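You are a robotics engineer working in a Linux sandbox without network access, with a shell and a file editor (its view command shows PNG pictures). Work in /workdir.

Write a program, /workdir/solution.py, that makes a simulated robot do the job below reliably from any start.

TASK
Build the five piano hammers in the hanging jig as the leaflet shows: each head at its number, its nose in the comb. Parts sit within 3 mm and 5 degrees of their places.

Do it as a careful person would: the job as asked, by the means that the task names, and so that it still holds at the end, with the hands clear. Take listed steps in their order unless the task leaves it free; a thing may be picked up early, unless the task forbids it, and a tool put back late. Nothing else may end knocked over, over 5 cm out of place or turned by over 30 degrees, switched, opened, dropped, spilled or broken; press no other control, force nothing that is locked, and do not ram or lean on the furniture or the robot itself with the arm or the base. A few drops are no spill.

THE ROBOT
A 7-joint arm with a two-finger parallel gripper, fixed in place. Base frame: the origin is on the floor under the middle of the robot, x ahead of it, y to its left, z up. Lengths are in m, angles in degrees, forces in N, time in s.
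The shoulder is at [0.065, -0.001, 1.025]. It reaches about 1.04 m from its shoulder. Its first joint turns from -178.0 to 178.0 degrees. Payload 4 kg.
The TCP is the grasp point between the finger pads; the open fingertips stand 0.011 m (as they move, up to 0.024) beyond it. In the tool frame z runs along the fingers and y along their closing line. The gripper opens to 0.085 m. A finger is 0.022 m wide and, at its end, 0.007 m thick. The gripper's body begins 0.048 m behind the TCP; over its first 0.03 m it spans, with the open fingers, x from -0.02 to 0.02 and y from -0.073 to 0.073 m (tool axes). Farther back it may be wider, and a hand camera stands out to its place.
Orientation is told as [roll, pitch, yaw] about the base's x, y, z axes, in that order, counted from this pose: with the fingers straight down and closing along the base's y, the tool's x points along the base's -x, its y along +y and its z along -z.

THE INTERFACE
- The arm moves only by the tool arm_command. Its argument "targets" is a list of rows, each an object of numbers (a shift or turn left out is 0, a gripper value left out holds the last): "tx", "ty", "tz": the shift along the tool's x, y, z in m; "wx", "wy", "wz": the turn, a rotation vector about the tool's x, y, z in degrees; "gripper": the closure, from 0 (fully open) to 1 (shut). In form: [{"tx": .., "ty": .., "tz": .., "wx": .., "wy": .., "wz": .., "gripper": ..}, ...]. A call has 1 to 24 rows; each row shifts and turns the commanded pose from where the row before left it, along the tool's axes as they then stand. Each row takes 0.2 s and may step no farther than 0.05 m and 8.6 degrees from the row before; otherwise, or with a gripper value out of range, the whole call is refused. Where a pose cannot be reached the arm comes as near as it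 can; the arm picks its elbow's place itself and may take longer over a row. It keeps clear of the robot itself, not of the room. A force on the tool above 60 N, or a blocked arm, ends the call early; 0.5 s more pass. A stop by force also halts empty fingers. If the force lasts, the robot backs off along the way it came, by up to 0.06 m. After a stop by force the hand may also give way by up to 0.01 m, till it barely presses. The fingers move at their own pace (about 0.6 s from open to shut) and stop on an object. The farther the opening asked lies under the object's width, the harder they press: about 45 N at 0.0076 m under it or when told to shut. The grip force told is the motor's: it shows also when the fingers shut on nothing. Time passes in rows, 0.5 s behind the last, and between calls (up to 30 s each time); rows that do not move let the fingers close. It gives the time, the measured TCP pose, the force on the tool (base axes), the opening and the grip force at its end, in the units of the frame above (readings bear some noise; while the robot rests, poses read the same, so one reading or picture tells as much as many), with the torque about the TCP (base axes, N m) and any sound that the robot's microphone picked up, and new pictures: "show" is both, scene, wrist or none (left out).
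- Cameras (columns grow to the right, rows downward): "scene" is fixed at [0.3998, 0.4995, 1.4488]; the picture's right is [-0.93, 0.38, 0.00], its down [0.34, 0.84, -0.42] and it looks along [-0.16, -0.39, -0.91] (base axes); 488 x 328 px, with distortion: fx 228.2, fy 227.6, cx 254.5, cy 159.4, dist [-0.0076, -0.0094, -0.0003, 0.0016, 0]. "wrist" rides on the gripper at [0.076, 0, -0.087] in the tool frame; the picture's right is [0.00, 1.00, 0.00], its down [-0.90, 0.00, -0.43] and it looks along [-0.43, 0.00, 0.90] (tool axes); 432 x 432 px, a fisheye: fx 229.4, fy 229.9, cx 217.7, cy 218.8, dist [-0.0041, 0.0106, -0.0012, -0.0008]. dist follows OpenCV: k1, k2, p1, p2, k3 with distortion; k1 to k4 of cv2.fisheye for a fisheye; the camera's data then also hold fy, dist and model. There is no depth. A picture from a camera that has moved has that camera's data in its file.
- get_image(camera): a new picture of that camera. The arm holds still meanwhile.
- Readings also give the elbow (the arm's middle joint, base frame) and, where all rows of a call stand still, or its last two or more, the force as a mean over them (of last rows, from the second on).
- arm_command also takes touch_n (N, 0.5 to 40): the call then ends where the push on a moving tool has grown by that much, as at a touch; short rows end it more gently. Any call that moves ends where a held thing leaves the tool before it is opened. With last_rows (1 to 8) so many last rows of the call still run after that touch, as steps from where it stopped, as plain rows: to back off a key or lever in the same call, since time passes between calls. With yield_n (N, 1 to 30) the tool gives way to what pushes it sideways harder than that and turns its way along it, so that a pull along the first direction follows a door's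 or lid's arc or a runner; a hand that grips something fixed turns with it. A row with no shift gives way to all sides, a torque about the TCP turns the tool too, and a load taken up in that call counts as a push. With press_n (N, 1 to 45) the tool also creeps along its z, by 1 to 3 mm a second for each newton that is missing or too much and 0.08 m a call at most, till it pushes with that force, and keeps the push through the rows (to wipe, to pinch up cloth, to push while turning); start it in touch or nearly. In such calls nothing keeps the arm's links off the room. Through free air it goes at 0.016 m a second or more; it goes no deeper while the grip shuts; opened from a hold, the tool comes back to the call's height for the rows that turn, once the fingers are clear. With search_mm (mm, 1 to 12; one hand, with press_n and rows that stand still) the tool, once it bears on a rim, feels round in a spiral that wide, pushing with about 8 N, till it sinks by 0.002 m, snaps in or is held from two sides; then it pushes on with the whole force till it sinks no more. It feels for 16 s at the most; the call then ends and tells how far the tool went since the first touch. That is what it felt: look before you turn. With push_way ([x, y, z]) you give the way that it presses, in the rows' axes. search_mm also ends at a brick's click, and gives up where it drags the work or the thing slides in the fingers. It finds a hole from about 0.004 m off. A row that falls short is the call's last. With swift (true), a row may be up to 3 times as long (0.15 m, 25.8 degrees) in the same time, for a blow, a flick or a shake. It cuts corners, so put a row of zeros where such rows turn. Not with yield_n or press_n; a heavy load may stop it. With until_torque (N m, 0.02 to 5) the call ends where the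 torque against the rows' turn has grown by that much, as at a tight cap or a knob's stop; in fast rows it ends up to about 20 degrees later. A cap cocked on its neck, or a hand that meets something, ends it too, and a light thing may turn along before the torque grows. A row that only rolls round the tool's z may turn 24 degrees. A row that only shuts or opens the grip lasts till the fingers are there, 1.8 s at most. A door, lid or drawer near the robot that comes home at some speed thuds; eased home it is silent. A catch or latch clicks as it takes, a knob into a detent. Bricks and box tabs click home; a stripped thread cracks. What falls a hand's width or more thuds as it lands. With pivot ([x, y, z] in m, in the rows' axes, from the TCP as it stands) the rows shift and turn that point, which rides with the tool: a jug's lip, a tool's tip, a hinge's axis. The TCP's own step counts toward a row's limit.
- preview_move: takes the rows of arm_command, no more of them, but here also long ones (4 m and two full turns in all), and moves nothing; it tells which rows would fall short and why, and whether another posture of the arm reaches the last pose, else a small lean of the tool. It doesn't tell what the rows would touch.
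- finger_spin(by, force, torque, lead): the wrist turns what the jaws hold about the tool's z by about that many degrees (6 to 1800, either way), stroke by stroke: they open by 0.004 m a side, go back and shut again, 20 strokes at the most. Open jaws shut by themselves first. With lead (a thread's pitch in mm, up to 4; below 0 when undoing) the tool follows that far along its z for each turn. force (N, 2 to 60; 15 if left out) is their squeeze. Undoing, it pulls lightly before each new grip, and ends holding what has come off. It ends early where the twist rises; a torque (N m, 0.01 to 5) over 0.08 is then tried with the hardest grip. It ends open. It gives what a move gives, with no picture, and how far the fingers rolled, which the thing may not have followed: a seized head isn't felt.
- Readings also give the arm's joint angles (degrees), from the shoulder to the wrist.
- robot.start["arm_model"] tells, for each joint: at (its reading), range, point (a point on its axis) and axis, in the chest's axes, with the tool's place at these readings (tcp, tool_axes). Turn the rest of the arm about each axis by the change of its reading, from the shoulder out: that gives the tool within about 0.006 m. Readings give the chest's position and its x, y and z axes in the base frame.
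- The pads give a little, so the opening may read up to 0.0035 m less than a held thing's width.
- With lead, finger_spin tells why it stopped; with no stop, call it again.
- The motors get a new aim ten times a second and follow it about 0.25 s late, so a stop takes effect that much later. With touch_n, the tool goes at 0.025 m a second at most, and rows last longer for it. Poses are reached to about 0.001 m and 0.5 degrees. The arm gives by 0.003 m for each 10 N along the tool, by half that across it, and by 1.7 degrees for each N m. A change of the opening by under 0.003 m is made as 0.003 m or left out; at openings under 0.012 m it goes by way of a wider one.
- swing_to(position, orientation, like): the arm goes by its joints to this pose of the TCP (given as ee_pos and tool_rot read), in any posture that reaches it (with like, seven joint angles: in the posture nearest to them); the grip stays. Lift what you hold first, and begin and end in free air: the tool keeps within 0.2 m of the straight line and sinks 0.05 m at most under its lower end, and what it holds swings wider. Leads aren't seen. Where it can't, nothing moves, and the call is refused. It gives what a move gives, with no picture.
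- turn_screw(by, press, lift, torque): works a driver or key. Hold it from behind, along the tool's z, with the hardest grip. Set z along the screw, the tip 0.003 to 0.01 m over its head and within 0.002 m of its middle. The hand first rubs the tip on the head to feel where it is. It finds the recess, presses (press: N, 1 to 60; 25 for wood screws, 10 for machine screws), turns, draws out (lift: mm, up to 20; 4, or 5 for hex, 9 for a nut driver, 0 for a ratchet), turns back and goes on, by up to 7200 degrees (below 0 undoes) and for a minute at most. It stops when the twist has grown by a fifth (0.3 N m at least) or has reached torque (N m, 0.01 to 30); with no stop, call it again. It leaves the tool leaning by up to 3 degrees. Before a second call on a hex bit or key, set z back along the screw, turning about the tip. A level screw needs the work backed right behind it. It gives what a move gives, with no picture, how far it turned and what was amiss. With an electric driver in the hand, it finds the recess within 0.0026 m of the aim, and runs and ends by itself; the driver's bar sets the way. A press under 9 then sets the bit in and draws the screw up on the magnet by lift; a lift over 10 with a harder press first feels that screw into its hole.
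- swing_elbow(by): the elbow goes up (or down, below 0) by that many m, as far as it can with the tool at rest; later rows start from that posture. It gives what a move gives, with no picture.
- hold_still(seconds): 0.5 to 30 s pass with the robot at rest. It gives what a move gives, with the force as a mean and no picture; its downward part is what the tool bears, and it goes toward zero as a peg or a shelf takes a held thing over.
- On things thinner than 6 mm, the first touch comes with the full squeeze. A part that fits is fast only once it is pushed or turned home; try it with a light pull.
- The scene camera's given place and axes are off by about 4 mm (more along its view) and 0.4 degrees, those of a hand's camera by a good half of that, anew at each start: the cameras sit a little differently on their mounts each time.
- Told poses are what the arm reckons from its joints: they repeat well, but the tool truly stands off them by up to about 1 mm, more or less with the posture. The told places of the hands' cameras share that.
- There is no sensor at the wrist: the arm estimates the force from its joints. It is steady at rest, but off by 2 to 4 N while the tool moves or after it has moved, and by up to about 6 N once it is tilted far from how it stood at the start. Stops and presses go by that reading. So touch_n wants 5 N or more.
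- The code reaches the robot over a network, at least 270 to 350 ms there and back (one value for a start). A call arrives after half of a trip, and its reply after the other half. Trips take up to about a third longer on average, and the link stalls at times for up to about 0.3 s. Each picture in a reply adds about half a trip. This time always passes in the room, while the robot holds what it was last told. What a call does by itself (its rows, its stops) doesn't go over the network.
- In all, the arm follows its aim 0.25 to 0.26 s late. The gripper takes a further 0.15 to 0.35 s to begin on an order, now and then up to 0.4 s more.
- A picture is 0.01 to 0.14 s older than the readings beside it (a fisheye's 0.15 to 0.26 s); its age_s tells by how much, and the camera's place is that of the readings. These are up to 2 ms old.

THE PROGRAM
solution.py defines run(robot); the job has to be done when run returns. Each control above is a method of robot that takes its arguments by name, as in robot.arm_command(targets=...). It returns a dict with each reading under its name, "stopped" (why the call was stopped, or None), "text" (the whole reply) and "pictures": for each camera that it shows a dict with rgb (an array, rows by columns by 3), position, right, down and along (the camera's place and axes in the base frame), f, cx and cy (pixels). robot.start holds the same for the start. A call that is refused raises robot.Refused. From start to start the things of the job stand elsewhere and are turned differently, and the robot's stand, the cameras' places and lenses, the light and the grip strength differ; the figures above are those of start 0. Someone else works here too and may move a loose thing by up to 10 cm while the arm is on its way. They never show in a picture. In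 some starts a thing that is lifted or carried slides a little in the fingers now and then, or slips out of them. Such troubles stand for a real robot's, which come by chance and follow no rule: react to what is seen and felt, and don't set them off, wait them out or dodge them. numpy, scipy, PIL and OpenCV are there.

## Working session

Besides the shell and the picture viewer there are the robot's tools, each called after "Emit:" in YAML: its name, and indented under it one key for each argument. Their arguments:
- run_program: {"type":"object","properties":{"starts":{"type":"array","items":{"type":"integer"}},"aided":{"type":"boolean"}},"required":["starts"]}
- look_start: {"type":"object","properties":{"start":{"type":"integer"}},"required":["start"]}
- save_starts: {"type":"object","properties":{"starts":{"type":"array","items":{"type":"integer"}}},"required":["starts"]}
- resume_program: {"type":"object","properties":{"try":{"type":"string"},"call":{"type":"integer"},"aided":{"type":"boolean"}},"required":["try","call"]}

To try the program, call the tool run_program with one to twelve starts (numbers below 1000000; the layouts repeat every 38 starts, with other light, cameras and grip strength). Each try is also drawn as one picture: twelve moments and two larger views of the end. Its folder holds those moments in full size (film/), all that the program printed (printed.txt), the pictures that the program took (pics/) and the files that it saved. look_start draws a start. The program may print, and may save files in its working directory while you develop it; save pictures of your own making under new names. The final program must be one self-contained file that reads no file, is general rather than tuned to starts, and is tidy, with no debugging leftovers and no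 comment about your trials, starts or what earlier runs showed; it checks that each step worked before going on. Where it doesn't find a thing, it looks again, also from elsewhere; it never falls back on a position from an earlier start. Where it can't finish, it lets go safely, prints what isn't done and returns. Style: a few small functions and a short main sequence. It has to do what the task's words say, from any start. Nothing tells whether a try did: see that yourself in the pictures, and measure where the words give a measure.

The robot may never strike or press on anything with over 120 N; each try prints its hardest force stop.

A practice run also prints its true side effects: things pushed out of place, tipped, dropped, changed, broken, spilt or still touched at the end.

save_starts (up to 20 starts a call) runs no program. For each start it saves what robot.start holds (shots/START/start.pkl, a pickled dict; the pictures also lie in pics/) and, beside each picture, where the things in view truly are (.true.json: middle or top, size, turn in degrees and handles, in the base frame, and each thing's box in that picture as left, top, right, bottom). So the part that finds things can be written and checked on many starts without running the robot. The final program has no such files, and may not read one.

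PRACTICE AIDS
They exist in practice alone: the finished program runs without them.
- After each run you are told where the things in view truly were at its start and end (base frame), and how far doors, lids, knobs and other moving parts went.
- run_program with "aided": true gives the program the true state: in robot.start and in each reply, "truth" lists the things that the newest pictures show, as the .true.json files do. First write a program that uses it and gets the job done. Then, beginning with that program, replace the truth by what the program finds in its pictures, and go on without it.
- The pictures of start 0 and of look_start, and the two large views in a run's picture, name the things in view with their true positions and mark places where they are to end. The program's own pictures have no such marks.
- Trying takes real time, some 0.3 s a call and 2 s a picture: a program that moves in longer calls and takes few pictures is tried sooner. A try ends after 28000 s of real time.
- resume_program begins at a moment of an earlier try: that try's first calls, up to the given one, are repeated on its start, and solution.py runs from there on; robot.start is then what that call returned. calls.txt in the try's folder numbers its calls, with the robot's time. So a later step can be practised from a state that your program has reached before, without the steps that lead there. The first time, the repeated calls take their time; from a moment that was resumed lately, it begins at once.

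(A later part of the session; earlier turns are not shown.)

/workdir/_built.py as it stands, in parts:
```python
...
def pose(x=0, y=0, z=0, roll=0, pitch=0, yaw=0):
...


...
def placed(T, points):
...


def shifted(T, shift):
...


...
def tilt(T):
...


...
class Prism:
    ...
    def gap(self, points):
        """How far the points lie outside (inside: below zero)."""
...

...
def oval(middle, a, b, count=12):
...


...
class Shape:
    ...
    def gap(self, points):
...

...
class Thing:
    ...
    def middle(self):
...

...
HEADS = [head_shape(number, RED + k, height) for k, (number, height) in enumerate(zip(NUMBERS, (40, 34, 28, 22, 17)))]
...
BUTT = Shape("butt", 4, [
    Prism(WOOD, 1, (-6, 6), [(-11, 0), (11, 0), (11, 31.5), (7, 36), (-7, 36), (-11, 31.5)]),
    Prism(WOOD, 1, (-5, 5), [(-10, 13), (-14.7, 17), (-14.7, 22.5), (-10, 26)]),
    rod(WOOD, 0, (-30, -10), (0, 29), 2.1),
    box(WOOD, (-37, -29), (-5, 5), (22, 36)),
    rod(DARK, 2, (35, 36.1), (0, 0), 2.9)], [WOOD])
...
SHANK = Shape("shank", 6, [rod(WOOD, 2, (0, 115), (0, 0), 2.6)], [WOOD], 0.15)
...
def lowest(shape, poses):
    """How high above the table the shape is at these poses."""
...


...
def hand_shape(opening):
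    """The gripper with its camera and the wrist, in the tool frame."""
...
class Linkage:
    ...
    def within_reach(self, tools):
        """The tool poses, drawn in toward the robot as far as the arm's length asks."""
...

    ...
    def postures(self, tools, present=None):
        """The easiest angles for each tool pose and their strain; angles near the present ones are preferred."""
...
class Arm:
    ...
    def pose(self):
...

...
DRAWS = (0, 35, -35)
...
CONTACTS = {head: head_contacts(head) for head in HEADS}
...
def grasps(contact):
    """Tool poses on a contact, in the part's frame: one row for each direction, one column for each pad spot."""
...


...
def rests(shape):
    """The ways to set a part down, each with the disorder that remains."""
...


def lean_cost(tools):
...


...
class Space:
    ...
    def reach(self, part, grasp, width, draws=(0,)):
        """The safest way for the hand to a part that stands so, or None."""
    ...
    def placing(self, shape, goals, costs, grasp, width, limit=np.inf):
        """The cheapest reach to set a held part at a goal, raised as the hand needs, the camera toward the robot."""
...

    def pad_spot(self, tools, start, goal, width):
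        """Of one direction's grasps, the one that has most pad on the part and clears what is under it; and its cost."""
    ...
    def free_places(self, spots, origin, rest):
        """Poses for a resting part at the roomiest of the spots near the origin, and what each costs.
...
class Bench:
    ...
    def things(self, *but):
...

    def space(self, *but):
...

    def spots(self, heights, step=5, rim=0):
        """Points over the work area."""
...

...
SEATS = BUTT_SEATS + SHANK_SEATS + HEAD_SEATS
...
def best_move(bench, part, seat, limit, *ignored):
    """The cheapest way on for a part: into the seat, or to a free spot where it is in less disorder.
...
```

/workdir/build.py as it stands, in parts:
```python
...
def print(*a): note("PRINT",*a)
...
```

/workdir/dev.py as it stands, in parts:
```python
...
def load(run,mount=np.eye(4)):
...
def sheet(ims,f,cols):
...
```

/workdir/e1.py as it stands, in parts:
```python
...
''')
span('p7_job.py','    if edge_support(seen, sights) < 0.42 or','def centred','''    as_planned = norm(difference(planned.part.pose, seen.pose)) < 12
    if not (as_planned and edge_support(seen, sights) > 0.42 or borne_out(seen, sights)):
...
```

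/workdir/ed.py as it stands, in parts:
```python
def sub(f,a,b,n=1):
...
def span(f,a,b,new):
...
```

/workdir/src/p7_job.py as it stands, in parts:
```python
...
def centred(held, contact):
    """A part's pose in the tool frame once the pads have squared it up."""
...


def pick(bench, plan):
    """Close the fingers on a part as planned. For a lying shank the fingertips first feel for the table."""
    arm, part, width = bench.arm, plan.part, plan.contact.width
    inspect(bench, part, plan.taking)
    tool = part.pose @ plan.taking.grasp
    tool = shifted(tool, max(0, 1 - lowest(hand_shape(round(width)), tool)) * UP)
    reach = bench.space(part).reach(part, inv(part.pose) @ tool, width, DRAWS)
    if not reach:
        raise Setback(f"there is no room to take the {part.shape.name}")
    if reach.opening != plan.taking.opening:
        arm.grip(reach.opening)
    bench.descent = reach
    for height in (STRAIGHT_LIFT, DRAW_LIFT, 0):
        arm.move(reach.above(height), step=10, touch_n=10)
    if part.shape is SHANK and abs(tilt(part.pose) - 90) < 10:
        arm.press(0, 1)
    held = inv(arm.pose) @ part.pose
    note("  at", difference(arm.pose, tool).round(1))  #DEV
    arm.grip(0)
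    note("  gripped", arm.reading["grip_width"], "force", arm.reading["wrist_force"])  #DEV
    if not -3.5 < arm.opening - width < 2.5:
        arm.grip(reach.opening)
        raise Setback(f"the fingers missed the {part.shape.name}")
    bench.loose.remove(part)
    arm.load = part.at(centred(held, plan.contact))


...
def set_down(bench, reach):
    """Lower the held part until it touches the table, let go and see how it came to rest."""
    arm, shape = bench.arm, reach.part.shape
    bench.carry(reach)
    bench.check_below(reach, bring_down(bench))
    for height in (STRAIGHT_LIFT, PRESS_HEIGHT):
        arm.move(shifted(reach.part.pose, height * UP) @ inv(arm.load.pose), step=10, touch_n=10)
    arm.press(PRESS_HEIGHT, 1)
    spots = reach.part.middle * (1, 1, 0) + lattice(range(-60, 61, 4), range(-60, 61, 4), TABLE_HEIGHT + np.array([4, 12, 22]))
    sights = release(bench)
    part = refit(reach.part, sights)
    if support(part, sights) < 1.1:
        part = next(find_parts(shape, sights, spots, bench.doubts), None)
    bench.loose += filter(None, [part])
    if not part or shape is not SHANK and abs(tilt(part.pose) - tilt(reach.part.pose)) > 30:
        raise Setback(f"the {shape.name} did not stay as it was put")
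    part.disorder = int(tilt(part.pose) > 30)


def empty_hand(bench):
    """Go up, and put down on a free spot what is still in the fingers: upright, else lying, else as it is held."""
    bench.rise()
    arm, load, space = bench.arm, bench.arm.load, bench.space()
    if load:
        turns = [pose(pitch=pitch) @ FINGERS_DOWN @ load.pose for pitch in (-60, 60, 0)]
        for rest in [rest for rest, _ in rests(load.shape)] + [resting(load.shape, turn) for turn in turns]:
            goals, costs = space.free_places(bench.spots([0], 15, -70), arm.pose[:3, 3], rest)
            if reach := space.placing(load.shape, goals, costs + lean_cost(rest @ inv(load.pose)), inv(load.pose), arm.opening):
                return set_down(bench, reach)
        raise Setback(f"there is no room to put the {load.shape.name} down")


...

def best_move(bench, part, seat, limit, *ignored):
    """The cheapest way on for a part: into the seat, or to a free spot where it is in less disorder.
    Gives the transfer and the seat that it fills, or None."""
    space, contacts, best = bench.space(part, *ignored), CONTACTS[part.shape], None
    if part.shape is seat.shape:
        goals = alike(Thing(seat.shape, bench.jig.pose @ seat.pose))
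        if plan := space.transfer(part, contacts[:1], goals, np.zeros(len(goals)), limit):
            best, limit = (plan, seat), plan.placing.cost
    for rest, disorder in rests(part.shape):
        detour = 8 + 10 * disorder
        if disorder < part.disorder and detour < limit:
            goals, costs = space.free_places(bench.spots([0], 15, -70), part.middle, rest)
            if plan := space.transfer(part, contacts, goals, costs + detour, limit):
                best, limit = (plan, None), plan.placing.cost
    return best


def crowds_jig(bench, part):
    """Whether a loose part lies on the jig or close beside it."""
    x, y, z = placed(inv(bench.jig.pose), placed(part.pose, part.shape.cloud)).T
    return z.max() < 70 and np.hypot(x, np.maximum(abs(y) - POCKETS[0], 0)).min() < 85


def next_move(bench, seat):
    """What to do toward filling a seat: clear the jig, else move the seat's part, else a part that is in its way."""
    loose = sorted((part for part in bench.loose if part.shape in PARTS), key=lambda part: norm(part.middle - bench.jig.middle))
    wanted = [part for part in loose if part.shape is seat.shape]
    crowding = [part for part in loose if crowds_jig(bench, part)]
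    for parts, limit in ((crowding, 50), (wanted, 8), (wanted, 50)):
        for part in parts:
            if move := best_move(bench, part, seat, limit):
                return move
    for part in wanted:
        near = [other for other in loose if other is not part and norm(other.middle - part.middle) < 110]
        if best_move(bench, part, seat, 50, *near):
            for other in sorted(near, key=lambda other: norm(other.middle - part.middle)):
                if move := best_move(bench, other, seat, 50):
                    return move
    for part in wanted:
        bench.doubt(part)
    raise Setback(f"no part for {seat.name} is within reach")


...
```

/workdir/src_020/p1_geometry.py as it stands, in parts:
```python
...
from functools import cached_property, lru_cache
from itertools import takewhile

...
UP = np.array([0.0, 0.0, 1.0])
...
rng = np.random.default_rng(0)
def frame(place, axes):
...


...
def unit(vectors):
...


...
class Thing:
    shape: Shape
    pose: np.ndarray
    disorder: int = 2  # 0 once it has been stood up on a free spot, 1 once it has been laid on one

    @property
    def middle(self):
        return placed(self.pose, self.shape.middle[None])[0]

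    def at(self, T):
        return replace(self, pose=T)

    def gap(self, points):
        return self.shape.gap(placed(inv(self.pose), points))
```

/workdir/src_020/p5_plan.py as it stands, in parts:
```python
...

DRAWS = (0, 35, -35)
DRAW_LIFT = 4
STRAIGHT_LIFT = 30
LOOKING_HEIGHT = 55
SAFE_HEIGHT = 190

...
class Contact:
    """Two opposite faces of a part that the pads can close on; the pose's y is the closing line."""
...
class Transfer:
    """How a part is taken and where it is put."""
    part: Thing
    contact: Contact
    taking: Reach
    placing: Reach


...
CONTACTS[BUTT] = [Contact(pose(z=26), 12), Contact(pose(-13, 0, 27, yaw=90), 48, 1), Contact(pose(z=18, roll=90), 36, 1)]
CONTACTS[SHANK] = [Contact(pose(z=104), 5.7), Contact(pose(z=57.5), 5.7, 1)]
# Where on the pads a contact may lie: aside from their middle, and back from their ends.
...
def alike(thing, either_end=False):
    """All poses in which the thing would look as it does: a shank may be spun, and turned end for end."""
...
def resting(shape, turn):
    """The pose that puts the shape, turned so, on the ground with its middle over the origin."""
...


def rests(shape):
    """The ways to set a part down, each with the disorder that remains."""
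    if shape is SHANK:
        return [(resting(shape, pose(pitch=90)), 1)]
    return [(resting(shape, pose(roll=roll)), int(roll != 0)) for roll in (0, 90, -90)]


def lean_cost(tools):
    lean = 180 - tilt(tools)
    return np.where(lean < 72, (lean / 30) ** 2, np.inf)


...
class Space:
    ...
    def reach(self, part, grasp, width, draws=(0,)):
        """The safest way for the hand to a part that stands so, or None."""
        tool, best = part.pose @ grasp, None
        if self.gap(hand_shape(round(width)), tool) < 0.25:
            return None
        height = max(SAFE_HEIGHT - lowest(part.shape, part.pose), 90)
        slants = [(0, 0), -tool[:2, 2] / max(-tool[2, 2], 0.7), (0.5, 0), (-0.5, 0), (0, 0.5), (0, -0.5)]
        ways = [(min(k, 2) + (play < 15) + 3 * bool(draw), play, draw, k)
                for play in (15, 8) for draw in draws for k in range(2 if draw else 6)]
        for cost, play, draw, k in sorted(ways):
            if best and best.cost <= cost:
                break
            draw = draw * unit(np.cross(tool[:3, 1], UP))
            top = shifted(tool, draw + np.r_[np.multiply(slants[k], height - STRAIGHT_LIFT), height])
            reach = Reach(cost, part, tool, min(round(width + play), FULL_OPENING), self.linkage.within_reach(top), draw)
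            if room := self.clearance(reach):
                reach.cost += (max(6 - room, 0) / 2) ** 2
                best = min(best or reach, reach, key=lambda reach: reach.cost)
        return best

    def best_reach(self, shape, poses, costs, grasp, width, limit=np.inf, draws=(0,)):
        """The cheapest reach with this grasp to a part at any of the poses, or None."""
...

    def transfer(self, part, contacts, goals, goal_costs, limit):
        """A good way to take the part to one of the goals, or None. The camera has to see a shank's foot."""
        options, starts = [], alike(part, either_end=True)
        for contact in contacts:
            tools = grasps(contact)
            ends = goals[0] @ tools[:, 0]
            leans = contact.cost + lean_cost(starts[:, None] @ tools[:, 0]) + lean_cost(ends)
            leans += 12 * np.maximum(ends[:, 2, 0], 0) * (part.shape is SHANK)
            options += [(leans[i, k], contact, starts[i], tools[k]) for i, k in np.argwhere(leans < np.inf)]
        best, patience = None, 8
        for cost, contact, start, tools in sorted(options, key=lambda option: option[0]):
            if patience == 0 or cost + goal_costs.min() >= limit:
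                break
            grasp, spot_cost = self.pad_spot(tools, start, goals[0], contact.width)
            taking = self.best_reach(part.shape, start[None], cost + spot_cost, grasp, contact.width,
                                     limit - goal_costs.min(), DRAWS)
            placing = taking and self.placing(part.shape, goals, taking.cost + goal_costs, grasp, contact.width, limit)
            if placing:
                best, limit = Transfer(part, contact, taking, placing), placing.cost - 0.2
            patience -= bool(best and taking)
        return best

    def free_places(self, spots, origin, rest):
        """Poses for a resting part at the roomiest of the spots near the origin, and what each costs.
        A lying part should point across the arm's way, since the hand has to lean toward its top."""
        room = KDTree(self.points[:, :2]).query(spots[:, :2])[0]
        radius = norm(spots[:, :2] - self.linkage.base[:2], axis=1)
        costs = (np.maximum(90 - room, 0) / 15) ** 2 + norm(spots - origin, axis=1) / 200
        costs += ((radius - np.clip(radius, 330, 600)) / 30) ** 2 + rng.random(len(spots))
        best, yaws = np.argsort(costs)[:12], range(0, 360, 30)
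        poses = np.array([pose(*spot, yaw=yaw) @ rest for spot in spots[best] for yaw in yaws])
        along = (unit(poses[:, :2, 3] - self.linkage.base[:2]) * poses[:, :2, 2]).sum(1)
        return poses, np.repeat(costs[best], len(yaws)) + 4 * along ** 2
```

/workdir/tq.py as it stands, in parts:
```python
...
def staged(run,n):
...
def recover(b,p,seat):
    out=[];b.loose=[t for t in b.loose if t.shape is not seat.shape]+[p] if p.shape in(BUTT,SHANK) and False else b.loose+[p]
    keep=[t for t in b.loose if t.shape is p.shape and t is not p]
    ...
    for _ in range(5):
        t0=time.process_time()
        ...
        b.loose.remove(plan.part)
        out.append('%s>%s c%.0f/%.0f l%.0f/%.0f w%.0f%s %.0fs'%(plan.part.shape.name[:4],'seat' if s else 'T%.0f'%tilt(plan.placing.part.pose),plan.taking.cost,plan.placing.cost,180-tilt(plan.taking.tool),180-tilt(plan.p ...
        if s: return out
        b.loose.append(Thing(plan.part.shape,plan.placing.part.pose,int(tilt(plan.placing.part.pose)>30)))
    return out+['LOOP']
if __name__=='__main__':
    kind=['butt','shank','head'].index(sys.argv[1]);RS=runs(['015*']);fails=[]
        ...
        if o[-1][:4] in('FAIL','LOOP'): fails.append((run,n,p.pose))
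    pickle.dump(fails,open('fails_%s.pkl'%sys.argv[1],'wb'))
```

```bash
cd /workdir && export OMP_NUM_THREADS=1 OPENBLAS_NUM_THREADS=1 && cat > tm.py <<'E'
"""top-view map of a bench"""
from tq import *
def topmap(b,extra=(),hands=(),s=.8,txt=''):
    im=np.full((int(900*s),int(900*s),3),235,np.uint8);J=inv(b.jig.pose)
    f=lambda P:np.int32((450-placed(J,P)[:,1::-1]+(0,0))*s)
    for q in f(b.clutter): cv2.circle(im,tuple(q.tolist()),1,(150,150,150),-1)
    for t,c in [(t,(150,100,40)) for t in b.things()]+[(t,(255,0,0)) for t in extra]+[(t,(0,0,255)) for t in hands]:
        for p in t.shape.prisms: cv2.polylines(im,[cv2.convexHull(f(placed(t.pose,p.corners)))],True,c,1)
    cv2.circle(im,tuple(f(b.arm.linkage.base[None])[0].tolist()),8,(0,0,0),-1);cv2.putText(im,txt,(5,15),0,.5,(0,0,0));return im
if __name__=='__main__':
    F=pickle.load(open('fails_%s.pkl'%sys.argv[1],'rb'));ims=[]
    for i in map(int,sys.argv[2:]):
        run,n,T=F[i];b=staged(run,n);p=Thing(SEATS[n].shape,T);o=recover(b,p,SEATS[n]);print(i,run,n,o,flush=True)
        ims.append(topmap(b,[p]+[t for t in b.loose if t.shape is p.shape],txt=str(i)))
    sheet(ims,'a.png',2)
E
python tm.py butt 6 7 8 9
```

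```text
6 015_start46 3 ['butt>T90 c3/25 l0/0 w48 3s', 'head>T0 c0/11 l7/5 w11 1s', 'FAIL 1s']
7 015_start46 3 ['butt>T90 c4/26 l5/5 w48 6s', 'head>T0 c0/11 l7/5 w11 1s', 'FAIL 1s']
8 015_start39 1 ['head>T0 c3/12 l10/5 w10 3s', 'butt>T90 c4/26 l5/5 w36 2s', 'FAIL 1s']
9 015_start38 3 ['head>T0 c6/17 l23/30 w77 10s', 'FAIL 7s']
```

View /workdir/v/a.png

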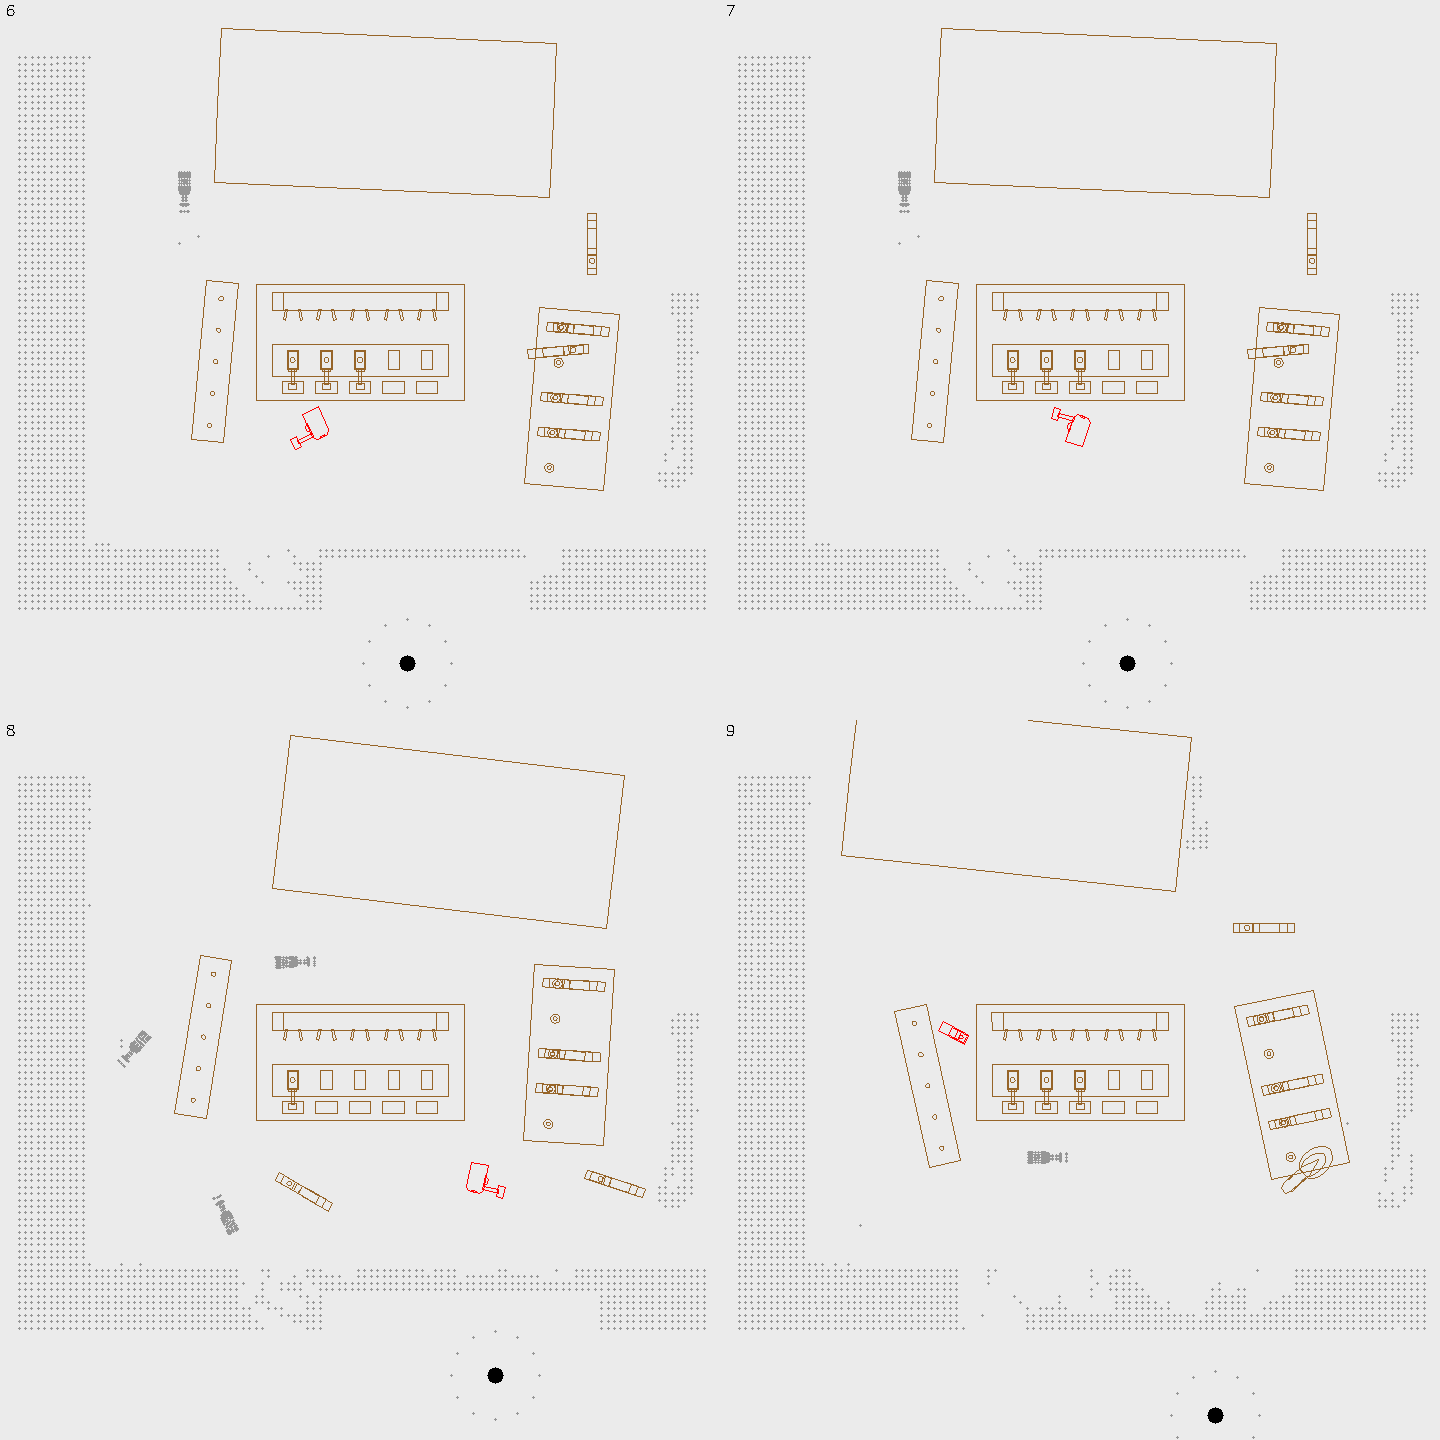

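```bash
cd /workdir && export OMP_NUM_THREADS=1 OPENBLAS_NUM_THREADS=1 && cat > x5.py <<'E'
from tm import *
import _built as B
F=pickle.load(open('fails_butt.pkl','rb'));ims=[]
for i in (6,8):
    run,n,T=F[i];b=staged(run,n);p=Thing(BUTT,T);b.loose=[t for t in b.loose if t.shape is not BUTT]+[p]
    plan,s=best_move(b,p,SEATS[n],50);b.loose.remove(p);q=Thing(BUTT,plan.placing.part.pose,1);b.loose.append(q)
    L=inv(b.jig.pose)@q.pose;print(L.round(2),lowest(BUTT,q.pose),norm(q.middle[:2]-b.arm.linkage.base[:2]))
    sp=b.space(q)
    for c in CONTACTS[BUTT]:
        tools=grasps(c);rest=rests(BUTT)[0][0];goals,costs=sp.free_places(b.spots([0],15,-70),q.middle,rest)
        for k in range(len(tools)):
            l=lean_cost(q.pose@tools[k,0])+lean_cost(goals[0]@tools[k,0])
            if l<np.inf:
                g,sc=sp.pad_spot(tools[k],q.pose,goals[0],c.width);tool=q.pose@g
                st=b.arm.linkage.postures(tool[None])
                r=sp.reach(q,g,c.width,DRAWS) if sc<np.inf else None
                print(c.width,k,'lean %.0f %.0f spot %.1f strain %.1f'%(180-tilt(tool),180-tilt(goals[0]@g),sc,st[1][0]),'gap %.1f'%sp.gap(hand_shape(round(c.width)),tool),r and r.cost)
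    ims.append(topmap(b,[p,q]))
sheet(ims,'a.png',2)
E
python x5.py
```

```text
[[   0.5    -0.      0.87 -164.13]
 [   0.87    0.     -0.5   285.28]
 [   0.      1.      0.      6.  ]
 [   0.      0.      0.      1.  ]] 0.0 394.8672941634948
48 80 lean 70 20 spot inf strain 0.1 gap -50.5 None
48 81 lean 70 20 spot inf strain 0.3 gap -36.8 None
48 82 lean 65 25 spot inf strain 0.1 gap -39.4 None
48 83 lean 65 25 spot 3.5 strain 0.3 gap -36.1 None
48 84 lean 60 30 spot inf strain 0.1 gap -36.8 None
48 85 lean 60 30 spot 3.6 strain 0.3 gap -36.8 None
48 86 lean 55 35 spot inf strain 0.1 gap -36.8 None
48 87 lean 55 35 spot 3.8 strain 0.2 gap -28.8 None
48 88 lean 50 40 spot 4.0 strain 0.1 gap -26.0 None
48 89 lean 50 40 spot 4.0 strain 0.2 gap -26.0 None
48 90 lean 45 45 spot 4.4 strain 0.1 gap -16.3 None
48 91 lean 45 45 spot 4.4 strain 0.2 gap -16.3 None
48 92 lean 40 50 spot 4.6 strain 0.1 gap -17.1 None
48 93 lean 40 50 spot 4.6 strain 0.2 gap -9.8 None
48 94 lean 35 55 spot 4.5 strain 0.1 gap -21.6 None
48 95 lean 35 55 spot 4.5 strain 0.1 gap -5.8 None
48 96 lean 30 60 spot 4.3 strain 0.1 gap -18.8 None
48 97 lean 30 60 spot 12.7 strain 0.1 gap 0.1 None
48 98 lean 25 65 spot 4.2 strain 0.1 gap -8.6 None
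48 99 lean 25 65 spot inf strain 0.1 gap -5.9 None
48 100 lean 20 70 spot 4.0 strain 0.1 gap -4.7 None
48 101 lean 20 70 spot inf strain 0.1 gap -5.3 None
[[   0.87   -0.     -0.5  -119.72]
 [   0.5     0.      0.87   60.87]
 [   0.     -1.      0.      6.  ]
 [   0.      0.      0.      1.  ]] 0.0 331.62501379721044
48 44 lean 20 70 spot inf strain 0.1 gap -5.3 None
48 45 lean 20 70 spot 4.0 strain 0.1 gap 1.3 0.0
48 46 lean 25 65 spot inf strain 0.1 gap -5.9 None
48 47 lean 25 65 spot 4.2 strain 0.1 gap 1.1 0.0
48 48 lean 30 60 spot 12.7 strain 0.1 gap 0.9 0.0
48 49 lean 30 60 spot 4.3 strain 0.1 gap 1.0 0.0
48 50 lean 35 55 spot 4.5 strain 0.2 gap 0.8 0.0026453944969973037
48 51 lean 35 55 spot 4.5 strain 0.1 gap 0.8 0.0026453944969973037
48 52 lean 40 50 spot 4.6 strain 0.2 gap 0.7 0.03234723362621288
48 53 lean 40 50 spot 4.6 strain 0.1 gap 0.7 0.03234723362621288
48 54 lean 45 45 spot 4.4 strain 0.2 gap 0.7 0.0884415781085331
48 55 lean 45 45 spot 4.4 strain 0.1 gap 0.7 0.0884415781085331
48 56 lean 50 40 spot 4.0 strain 0.3 gap 0.9 0.07834165509465799
48 57 lean 50 40 spot 4.0 strain 0.1 gap 0.9 0.07834165509465799
48 58 lean 55 35 spot 3.8 strain 0.3 gap 1.2 0.06287900680395427
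48 59 lean 55 35 spot inf strain 0.1 gap -16.1 None
48 60 lean 60 30 spot 3.6 strain 0.3 gap 1.5 0.04418247469450296
48 61 lean 60 30 spot inf strain 0.1 gap -27.9 None
48 62 lean 65 25 spot 3.5 strain 0.3 gap 1.9 0.025129449562009114
48 63 lean 65 25 spot inf strain 0.1 gap -39.4 None
48 64 lean 70 20 spot inf strain 0.3 gap -12.3 None
48 65 lean 70 20 spot inf strain 0.1 gap -50.5 None
```

```bash
cd /workdir && export OMP_NUM_THREADS=1 OPENBLAS_NUM_THREADS=1 && cat > e2.py <<'E'
from ed import *
span('p5_plan.py','    def transfer(','    def free_places','''    def transfer(self, part, contacts, skews, goals, goal_costs, limit):
        """A good way to take the part to one of the goals, or None. The fingers may close askew, turned about the
        vertical, and square the part up. The camera has to see a shank's foot."""
        options, starts = [], alike(part, either_end=True)
        for contact, skew in product(contacts, skews):
            tools, pivots = grasps(contact), frame((starts @ contact.pose)[:, :3, 3], np.eye(3))
            squared, ends = pivots @ pose(yaw=skew) @ inv(pivots) @ starts, goals[0] @ tools[:, 0]
            leans = contact.cost + abs(skew) / 5 + lean_cost(starts[:, None] @ tools[:, 0]) + lean_cost(ends)
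            leans += 12 * np.maximum(ends[:, 2, 0], 0) * (part.shape is SHANK)
            options += [(leans[i, k], contact, skew, starts[i], squared[i], tools[k]) for i, k in np.argwhere(leans < np.inf)]
        best, patience = None, 8
        for cost, contact, skew, start, squared, tools in sorted(options, key=lambda option: option[0]):
            if patience == 0 or cost + goal_costs.min() >= limit:
                break
            grasp, spot_cost = self.pad_spot(tools, squared, goals[0], contact.width)
            taking = self.best_reach(part.shape, start[None], cost + spot_cost, inv(start) @ squared @ grasp,
                                     contact.width + abs(skew) * SKEW_PLAY, limit - goal_costs.min(), DRAWS)
            placing = taking and self.placing(part.shape, goals, taking.cost + goal_costs, grasp, contact.width, limit)
            if placing:
                best, limit = Transfer(part, contact, skew, taking, placing), placing.cost - 0.2
            patience -= bool(best and taking)
        return best

''')
sub('p5_plan.py','''    contact: Contact
''','''    contact: Contact
    skew: float
''')
sub('p5_plan.py','''DRAW_LIFT = 4
''','''DRAW_LIFT = 4
SKEWS = (15, -15, 30, -30, 45, -45)
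SKEW_PLAY = 0.35  # how much wider the fingers open for each degree of skew
''')
sub('p1_geometry.py','import takewhile','import product, takewhile')
span('p5_plan.py','        A lying part should point',None,'''        The hand will have to lean toward a lying part's top: that should point across the arm's way, and into the open."""
        room = KDTree(self.points[:, :2]).query(spots[:, :2])[0]
        radius = norm(spots[:, :2] - self.linkage.base[:2], axis=1)
        costs = (np.maximum(90 - room, 0) / 15) ** 2 + norm(spots - origin, axis=1) / 200
        costs += ((radius - np.clip(radius, 330, 600)) / 30) ** 2 + rng.random(len(spots))
        best, yaws = np.argsort(costs)[:12], range(0, 360, 30)
        poses = np.array([pose(*spot, yaw=yaw) @ rest for spot in spots[best] for yaw in yaws])
        along = (unit(poses[:, :2, 3] - self.linkage.base[:2]) * poses[:, :2, 2]).sum(1)
        wrists = placed(poses, np.outer([80, 160], UP)) + np.outer([80, 160], UP) * (1 - poses[:, None, 2:3, 2])
        cramp = (np.maximum(75 - KDTree(self.points).query(wrists)[0].min(1), 0) / 10) ** 2
        return poses, np.repeat(costs[best], len(yaws)) + 4 * along ** 2 + cramp

''')
sub('p5_plan.py','Contact(pose(z=57.5), 5.7, 1)]','Contact(pose(z=57.5), 5.7, 1), Contact(pose(z=80), 5.7, 2)]')
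span('p7_job.py','def best_move(','def crowds_jig','''def best_move(space, bench, part, seat, limit, skews=(0,)):
    """The cheapest way on for a part: into the seat, or to a free spot where it is in less disorder.
    Gives the transfer and the seat that it fills, or None."""
    contacts, best = CONTACTS[part.shape], None
    if part.shape is seat.shape and not any(skews):
        goals = alike(Thing(seat.shape, bench.jig.pose @ seat.pose))
        if plan := space.transfer(part, contacts[:1], skews, goals, np.zeros(len(goals)), limit):
            best, limit = (plan, seat), plan.placing.cost
    for rest, disorder in [(resting(part.shape, part.pose), 1)] + ([] if any(skews) else rests(part.shape)):
        detour = 8 + 10 * disorder
        if disorder < part.disorder and detour < limit:
            goals, costs = space.free_places(bench.spots([0], 15, -70), part.middle, rest)
            if plan := space.transfer(part, contacts, skews, goals, costs + detour, limit):
                best, limit = (plan, None), plan.placing.cost
    return best


'''.replace('space, bench, part, seat, limit, skews=(0,)','bench, part, seat, limit, skews=(0,), ignored=()').replace('contacts, best = CONTACTS[part.shape], None','space, contacts, best = bench.space(part, *ignored), CONTACTS[part.shape], None'))
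span('p7_job.py','    for parts, limit in ((crowding','    for part in wanted:\n        near','''    for parts, limit, skews in ((crowding, 50, (0,)), (wanted, 8, (0,)), (wanted, 50, (0,)), (wanted + crowding, 70, SKEWS)):
        for part in parts:
            if move := best_move(bench, part, seat, limit, skews):
                return move
''')
sub('p7_job.py','50, *near)','50, ignored=near)')
E
python e2.py; sed -i "s/' draw'\*int(plan.taking.draw.any())/' draw'*int(plan.taking.draw.any())+' skew%d'%plan.skew*bool(plan.skew)/" tq.py
cat > tr.py <<'E'
"""tr.py kind: replans the saved failures"""
from tm import *
F=pickle.load(open('fails_%s.pkl'%sys.argv[1],'rb'));ims=[]
for i,(run,n,T) in enumerate(F):
    if sys.argv[2:] and str(i) not in sys.argv[2:]: continue
    b=staged(run,n);b.clutter=np.vstack([b.clutter]+[placed(t.pose,t.shape.cloud) for t in b.loose if t.shape in HEADS and t.shape is not SEATS[n].shape]);b.loose=[t for t in b.loose if t.shape not in HEADS]
    p=Thing(SEATS[n].shape,T);o=recover(b,p,SEATS[n]);print(i,run,n,placed(inv(b.jig.pose),p.middle[None])[0].round(),*o,sep=' | ',flush=True)
    if o[-1][:4] in('FAIL','LOOP'): ims.append(topmap(b,[p],txt=str(i))[150:600,100:620])
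if ims: sheet(ims,'a.png',3)
E
python tr.py butt; python tr.py head; python tr.py shank
```

```text
0 | 015_start42 | 0 | [ 80. -11.  36.] | butt>T90 c15/40 l50/50 w36 skew-15 35s | butt>T0 c7/17 l20/70 w12 1s | butt>seat c0/1 l10/10 w12 1s
1 | 015_start46 | 1 | [52. 37. 36.] | butt>T90 c11/33 l35/35 w36 skew15 23s | butt>T0 c7/17 l40/50 w12 7s | butt>seat c0/0 l10/10 w12 1s
2 | 015_start49 | 1 | [55. 10. 18.] | butt>T90 c15/36 l45/45 w48 skew15 40s | butt>T0 c10/20 l50/40 w48 2s | butt>seat c0/1 l10/10 w12 1s
3 | 015_start38 | 4 | [ 52. -53.  18.] | FAIL 71s
4 | 015_start42 | 1 | [103. -82.  13.] | butt>T40 c15/35 l30/30 w12 draw skew-45 26s | butt>seat c3/3 l50/10 w12 2s
5 | 015_start43 | 3 | [110. -90.   6.] | butt>T90 c12/32 l35/35 w48 skew-15 11s | butt>T0 c10/19 l50/40 w48 1s | butt>seat c0/0 l10/10 w12 1s
6 | 015_start46 | 3 | [-85.  66.   6.] | butt>T90 c3/25 l0/0 w48 2s | butt>T0 c11/21 l45/45 w48 1s | butt>seat c0/1 l10/10 w12 1s
7 | 015_start46 | 3 | [-84.  14.   6.] | butt>T90 c4/25 l5/5 w48 9s | butt>T0 c10/20 l50/40 w48 1s | butt>seat c0/0 l10/10 w12 1s
8 | 015_start39 | 1 | [-125. -159.    6.] | butt>T90 c4/24 l5/5 w36 3s | butt>T0 c10/20 l50/40 w48 1s | butt>seat c0/1 l10/10 w12 1s
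9 | 015_start38 | 3 | [ 59. 158.  24.] | shan>T0 c0/21 l0/0 w6 58s | shan>T0 c0/21 l0/0 w6 56s | butt>T90 c4/26 l15/15 w12 5s | butt>T0 c7/18 l50/40 w12 6s | butt>seat c0/0 l10/10 w12 1s
0 | 015_start43 | 12 | [   2. -180.   12.] | head>T172 c2/22 l2/2 w11 1s | FAIL 0s
1 | 015_start42 | 10 | [ 80. -11.  28.] | FAIL 90s
2 | 015_start49 | 10 | [  10. -165.   16.] | head>T165 c1/21 l0/0 w11 1s | FAIL 0s
3 | 015_start38 | 12 | [-79. 106.  12.] | head>T172 c3/22 l2/2 w10 13s | FAIL 0s
Still running in the background as job /tmp/bash_jobs.1000/9bc74392a7a1 (pid 8290).
```

```bash
cd /workdir && kill -- -$(cat /tmp/bash_jobs.1000/9bc74392a7a1/pid); export OMP_NUM_THREADS=1 OPENBLAS_NUM_THREADS=1 && cat > e3.py <<'E'
from ed import *
span('p5_plan.py','def rests(','def lean_cost','''def rests(shape, turns=(pose(), pose(roll=90), pose(roll=-90))):
    """The ways to set a part down: upright or on a side, unless others are given. A shank can only lie."""
    return [resting(shape, turn) for turn in ([pose(pitch=90)] if shape is SHANK else turns)]


def disorder(T):
    """How many quarter turns a part that rests so is from standing upright."""
    return round(float(tilt(T)) / 90)


''')
sub('p1_geometry.py','    disorder: int = 2  # 0 once it has been stood up on a free spot, 1 once it has been laid on one','    disorder: int = 3  # less once it has been put on a free spot')
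sub('p5_plan.py','SKEWS = (15,','SKEWS = (0, 15,')
sub('p7_job.py','''    for rest, disorder in [(resting(part.shape, part.pose), 1)] + ([] if any(skews) else rests(part.shape)):
        detour = 8 + 10 * disorder
        if disorder < part.disorder and detour < limit:''','''    for rest in rests(part.shape, [part.pose]) if any(skews) else rests(part.shape):
        detour = 8 + 10 * disorder(rest)
        if disorder(rest) < part.disorder and detour < limit:''')
sub('p7_job.py','part.disorder = int(tilt(part.pose) > 30)','part.disorder = disorder(part.pose)')
sub('p7_job.py','''[rest for rest, _ in rests(load.shape)] + [resting(load.shape, turn) for turn in turns]''','''rests(load.shape) + [resting(load.shape, turn) for turn in turns]''')
sub('p7_job.py','''    if not -3.5 < arm.opening - width < 2.5:''','''    spare = arm.opening - width
    if not -3.5 < spare < 2.5 + abs(plan.skew) * SKEW_PLAY:''')
sub('p7_job.py','part.at(centred(held, plan.contact))','part.at(centred(held, plan.contact) if spare < 2.5 else held)')
sub('p7_job.py','reach(part, inv(part.pose) @ tool, width, DRAWS)','reach(part, inv(part.pose) @ tool, width + abs(plan.skew) * SKEW_PLAY, DRAWS)')
E
python e3.py; sed -i 's/int(tilt(plan.placing.part.pose)>30)/disorder(plan.placing.part.pose)/' tq.py; (python tr.py head; python tr.py shank; python tr.py butt 3) 2>&1
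```

```text
0 | 015_start43 | 12 | [   2. -180.   12.] | head>T172 c2/32 l2/2 w11 2s | head>T90 c17/38 l65/25 w77 22s | head>T0 c8/18 l50/40 w77 12s | head>seat c0/1 l0/0 w11 1s
1 | 015_start42 | 10 | [ 80. -11.  28.] | FAIL 70s
2 | 015_start49 | 10 | [  10. -165.   16.] | head>T165 c1/31 l0/0 w11 1s | head>T90 c18/39 l66/25 w77 10s | head>T0 c8/18 l45/45 w77 13s | head>seat c0/0 l0/0 w11 0s
3 | 015_start38 | 12 | [-79. 106.  12.] | head>T172 c3/32 l2/2 w10 13s | head>T90 c17/38 l65/25 w77 19s | head>T0 c8/19 l45/45 w77 14s | head>seat c0/0 l0/0 w11 0s
0 | 015_start41 | 9 | [ 69. -35.  20.] | FAIL 113s
1 | 015_start42 | 8 | [-39.  86.  15.] | shan>T90 c18/39 l0/0 w6 draw skew15 24s | shan>seat c19/21 l30/60 w6 3s
2 | 015_start39 | 7 | [-41.  -9.  21.] | shan>T90 c13/35 l7/10 w6 draw skew-30 58s | shan>seat c9/10 l55/35 w6 2s
3 | 015_start40 | 5 | [101.  15.   9.] | FAIL 24s
3 | 015_start38 | 4 | [ 52. -53.  18.] | FAIL 58sbash: kill: (-8290) - No such process
```

```bash
cd /workdir && export OMP_NUM_THREADS=1 OPENBLAS_NUM_THREADS=1 && cat > x6.py <<'E'
from tm import *
from collections import Counter
ims=[]
for kind,i in (('butt',3),('shank',0),('shank',3),('head',1)):
    run,n,T=pickle.load(open('fails_%s.pkl'%kind,'rb'))[i];b=staged(run,n);p=Thing(SEATS[n].shape,T);sp=b.space();why=Counter();ok=[]
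    for c in CONTACTS[p.shape]:
      for skew in SKEWS:
        for start in alike(p,True):
            piv=pose(*(start@c.pose)[:3,3]);sq=piv@pose(yaw=skew)@inv(piv)@start;tools=grasps(c)
            for k in range(len(tools)):
                if lean_cost(sq@tools[k,0])==np.inf: continue
                g,sc=sp.pad_spot(tools[k],sq,resting(p.shape,sq)@np.eye(4)+pose(z=740)-np.eye(4),c.width);tool=sq@g;w=c.width+abs(skew)*SKEW_PLAY
                if sc==np.inf: why['spot']+=1;continue
                if sp.gap(hand_shape(round(w)),tool)<.25: why['gap']+=1;continue
                lifted=shifted(tool,30*UP)
                if norm((b.arm.linkage.within_reach(lifted)-lifted)[:3,3])>12: why['far']+=1;continue
                if b.arm.linkage.postures(tool[None])[1][0]>8: why['strain']+=1;continue
                r=sp.reach(Thing(p.shape,start),inv(start)@tool,w,DRAWS)
                why['ok' if r else 'way']+=1;ok.append(Thing(hand_shape(round(w)),tool))
    print(kind,i,run,why,'jig',norm(b.jig.pose[:2,3]),flush=True)
    ims.append(topmap(b,[p],ok[:1],txt=kind)[50:600,100:620])
sheet(ims,'a.png',2)
E
python x6.py
```

```text
butt 3 015_start38 Counter({'gap': 684, 'spot': 128}) jig 508.5827366319073
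shank 0 015_start41 Counter({'gap': 2125, 'spot': 262, 'way': 47, 'strain': 2}) jig 463.1291828421094
shank 3 015_start40 Counter({'gap': 1375, 'spot': 1061}) jig 481.80437939064024
head 1 015_start42 Counter({'gap': 1081, 'spot': 126, 'way': 11}) jig 447.15828293793237
```

View /workdir/v/a.png

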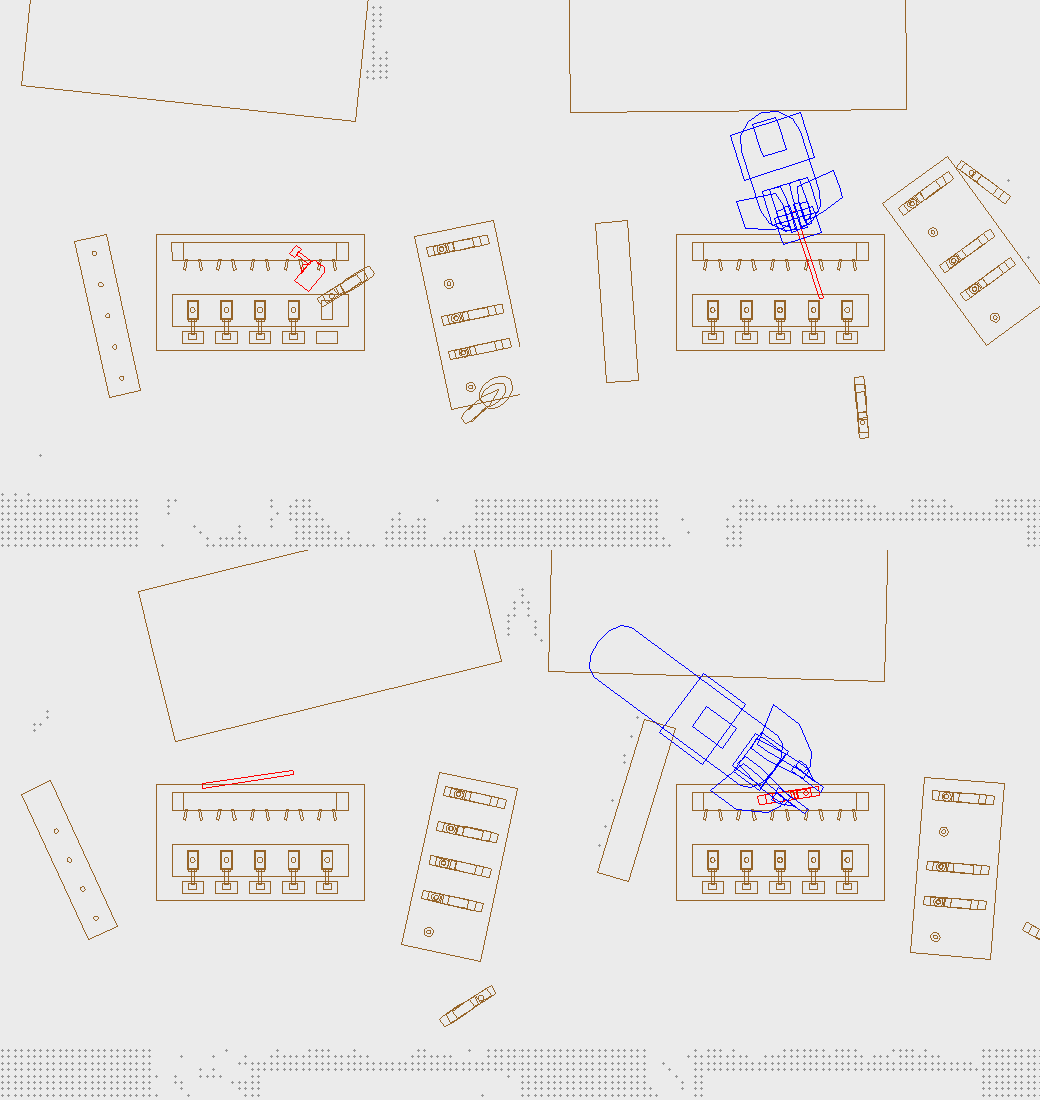

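```bash
cd /workdir && export OMP_NUM_THREADS=1 OPENBLAS_NUM_THREADS=1 && cat > e4.py <<'E'
from ed import *
sub('p5_plan.py','DRAWS = (0, 35, -35)','DRAWS = (0, 35, -35, 70, -70)')
sub('p5_plan.py','''        slants = [(0, 0), -tool[:2, 2] / max(-tool[2, 2], 0.7), (0.5, 0), (-0.5, 0), (0, 0.5), (0, -0.5)]
        ways = [(min(k, 2) + (play < 15) + 3 * bool(draw), play, draw, k)
                for play in (15, 8) for draw in draws for k in range(2 if draw else 6)]''','''        slants = [(0, 0), -tool[:2, 2] / max(-tool[2, 2], 0.7), *oval((0, 0), 0.5, 0.5, 4)]
        ways = [(min(k, 2) + (play < 15) + abs(draw) / 12, play, draw, k)
                for play in (15, 8) for draw in draws for k in range(2 if draw else 6)]''')
E
python e4.py; python tr.py shank 0; python tr.py head 1; grep -nE "DROP|PRINT|found|gone" runs/019_start127/out.txt | tail -22 | cut -c1-150; cat state.py
```

```text
0 | 015_start41 | 9 | [ 69. -35.  20.] | FAIL 116s
1 | 015_start42 | 10 | [ 80. -11.  28.] | FAIL 69s
25:[31]   found head 22 [-93. -82.  15.] tilt 12
27:[31]   found butt [-96.  58.  18.] tilt 0
29:[31]   found butt [-137.  225.   18.] tilt 0
31:[31]   found butt [ 22. 136.  18.] tilt 0
33:[31]   found butt [-179.  128.   18.] tilt 0
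35:[31]   found butt [-118.  297.   18.] tilt 0
213:[327] DROP butt [419. 127. 859.]
214:[329] PRINT Looking again, because the butt was dropped for practice.
231:[358]   gone []
249:[358]   found butt [-142.  -22.    7.] tilt 90
412:[640] DROP shank [ 504.  206. 1042.]
413:[642] PRINT Looking again, because the shank was dropped for practice.
429:[671]   gone []
458:[697]   found shank [-51. 387.  13.] tilt 89
501:[760] PRINT Looking again, because no part for shank 88 is within reach.
517:[791]   gone []
537:[805]   found shank [10. 34. 31.] tilt 86
538:[805] PRINT Looking again, because no part for shank 88 is within reach.
554:[835]   gone []
574:[864]   found shank [10. 33. 33.] tilt 87
575:[864] PRINT Looking again, because no part for shank 88 is within reach.
576:[864] PRINT Not done: shank 88, head 1, head 22, head 44, head 66, head 88
from dev import *
SH={s.name:s for s in (JIG,BLOCK,BOARD,LEAFLET,*PARTS)}
def start_of(run):
    with open('/workdir/runs/%s/calls.pkl'%run,'rb') as f: return pickle.load(f)[2]
class Dummy:
    Refused=KeyError
    def __init__(s,st): s.start=st
def bench_of(run,s):
    b=Bench(Arm(Dummy(start_of(run))));f=lambda t:Thing(SH[t[0]],t[1])
    b.jig=Thing(JIG,s['jig']);b.loose=[f(t) for t in s['loose']];b.seated={x:f(s['seated'][x.name]) for x in SEATS if x.name in s['seated']};b.clutter=s['clutter'];b.arm.load=s['load'] and f(s['load']);b.arm.reading=s['reading'];b.arm.mount=s['mount'];return b
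def snaps(run): return pickle.load(open('/workdir/st/%s.pkl'%run,'rb'))
```

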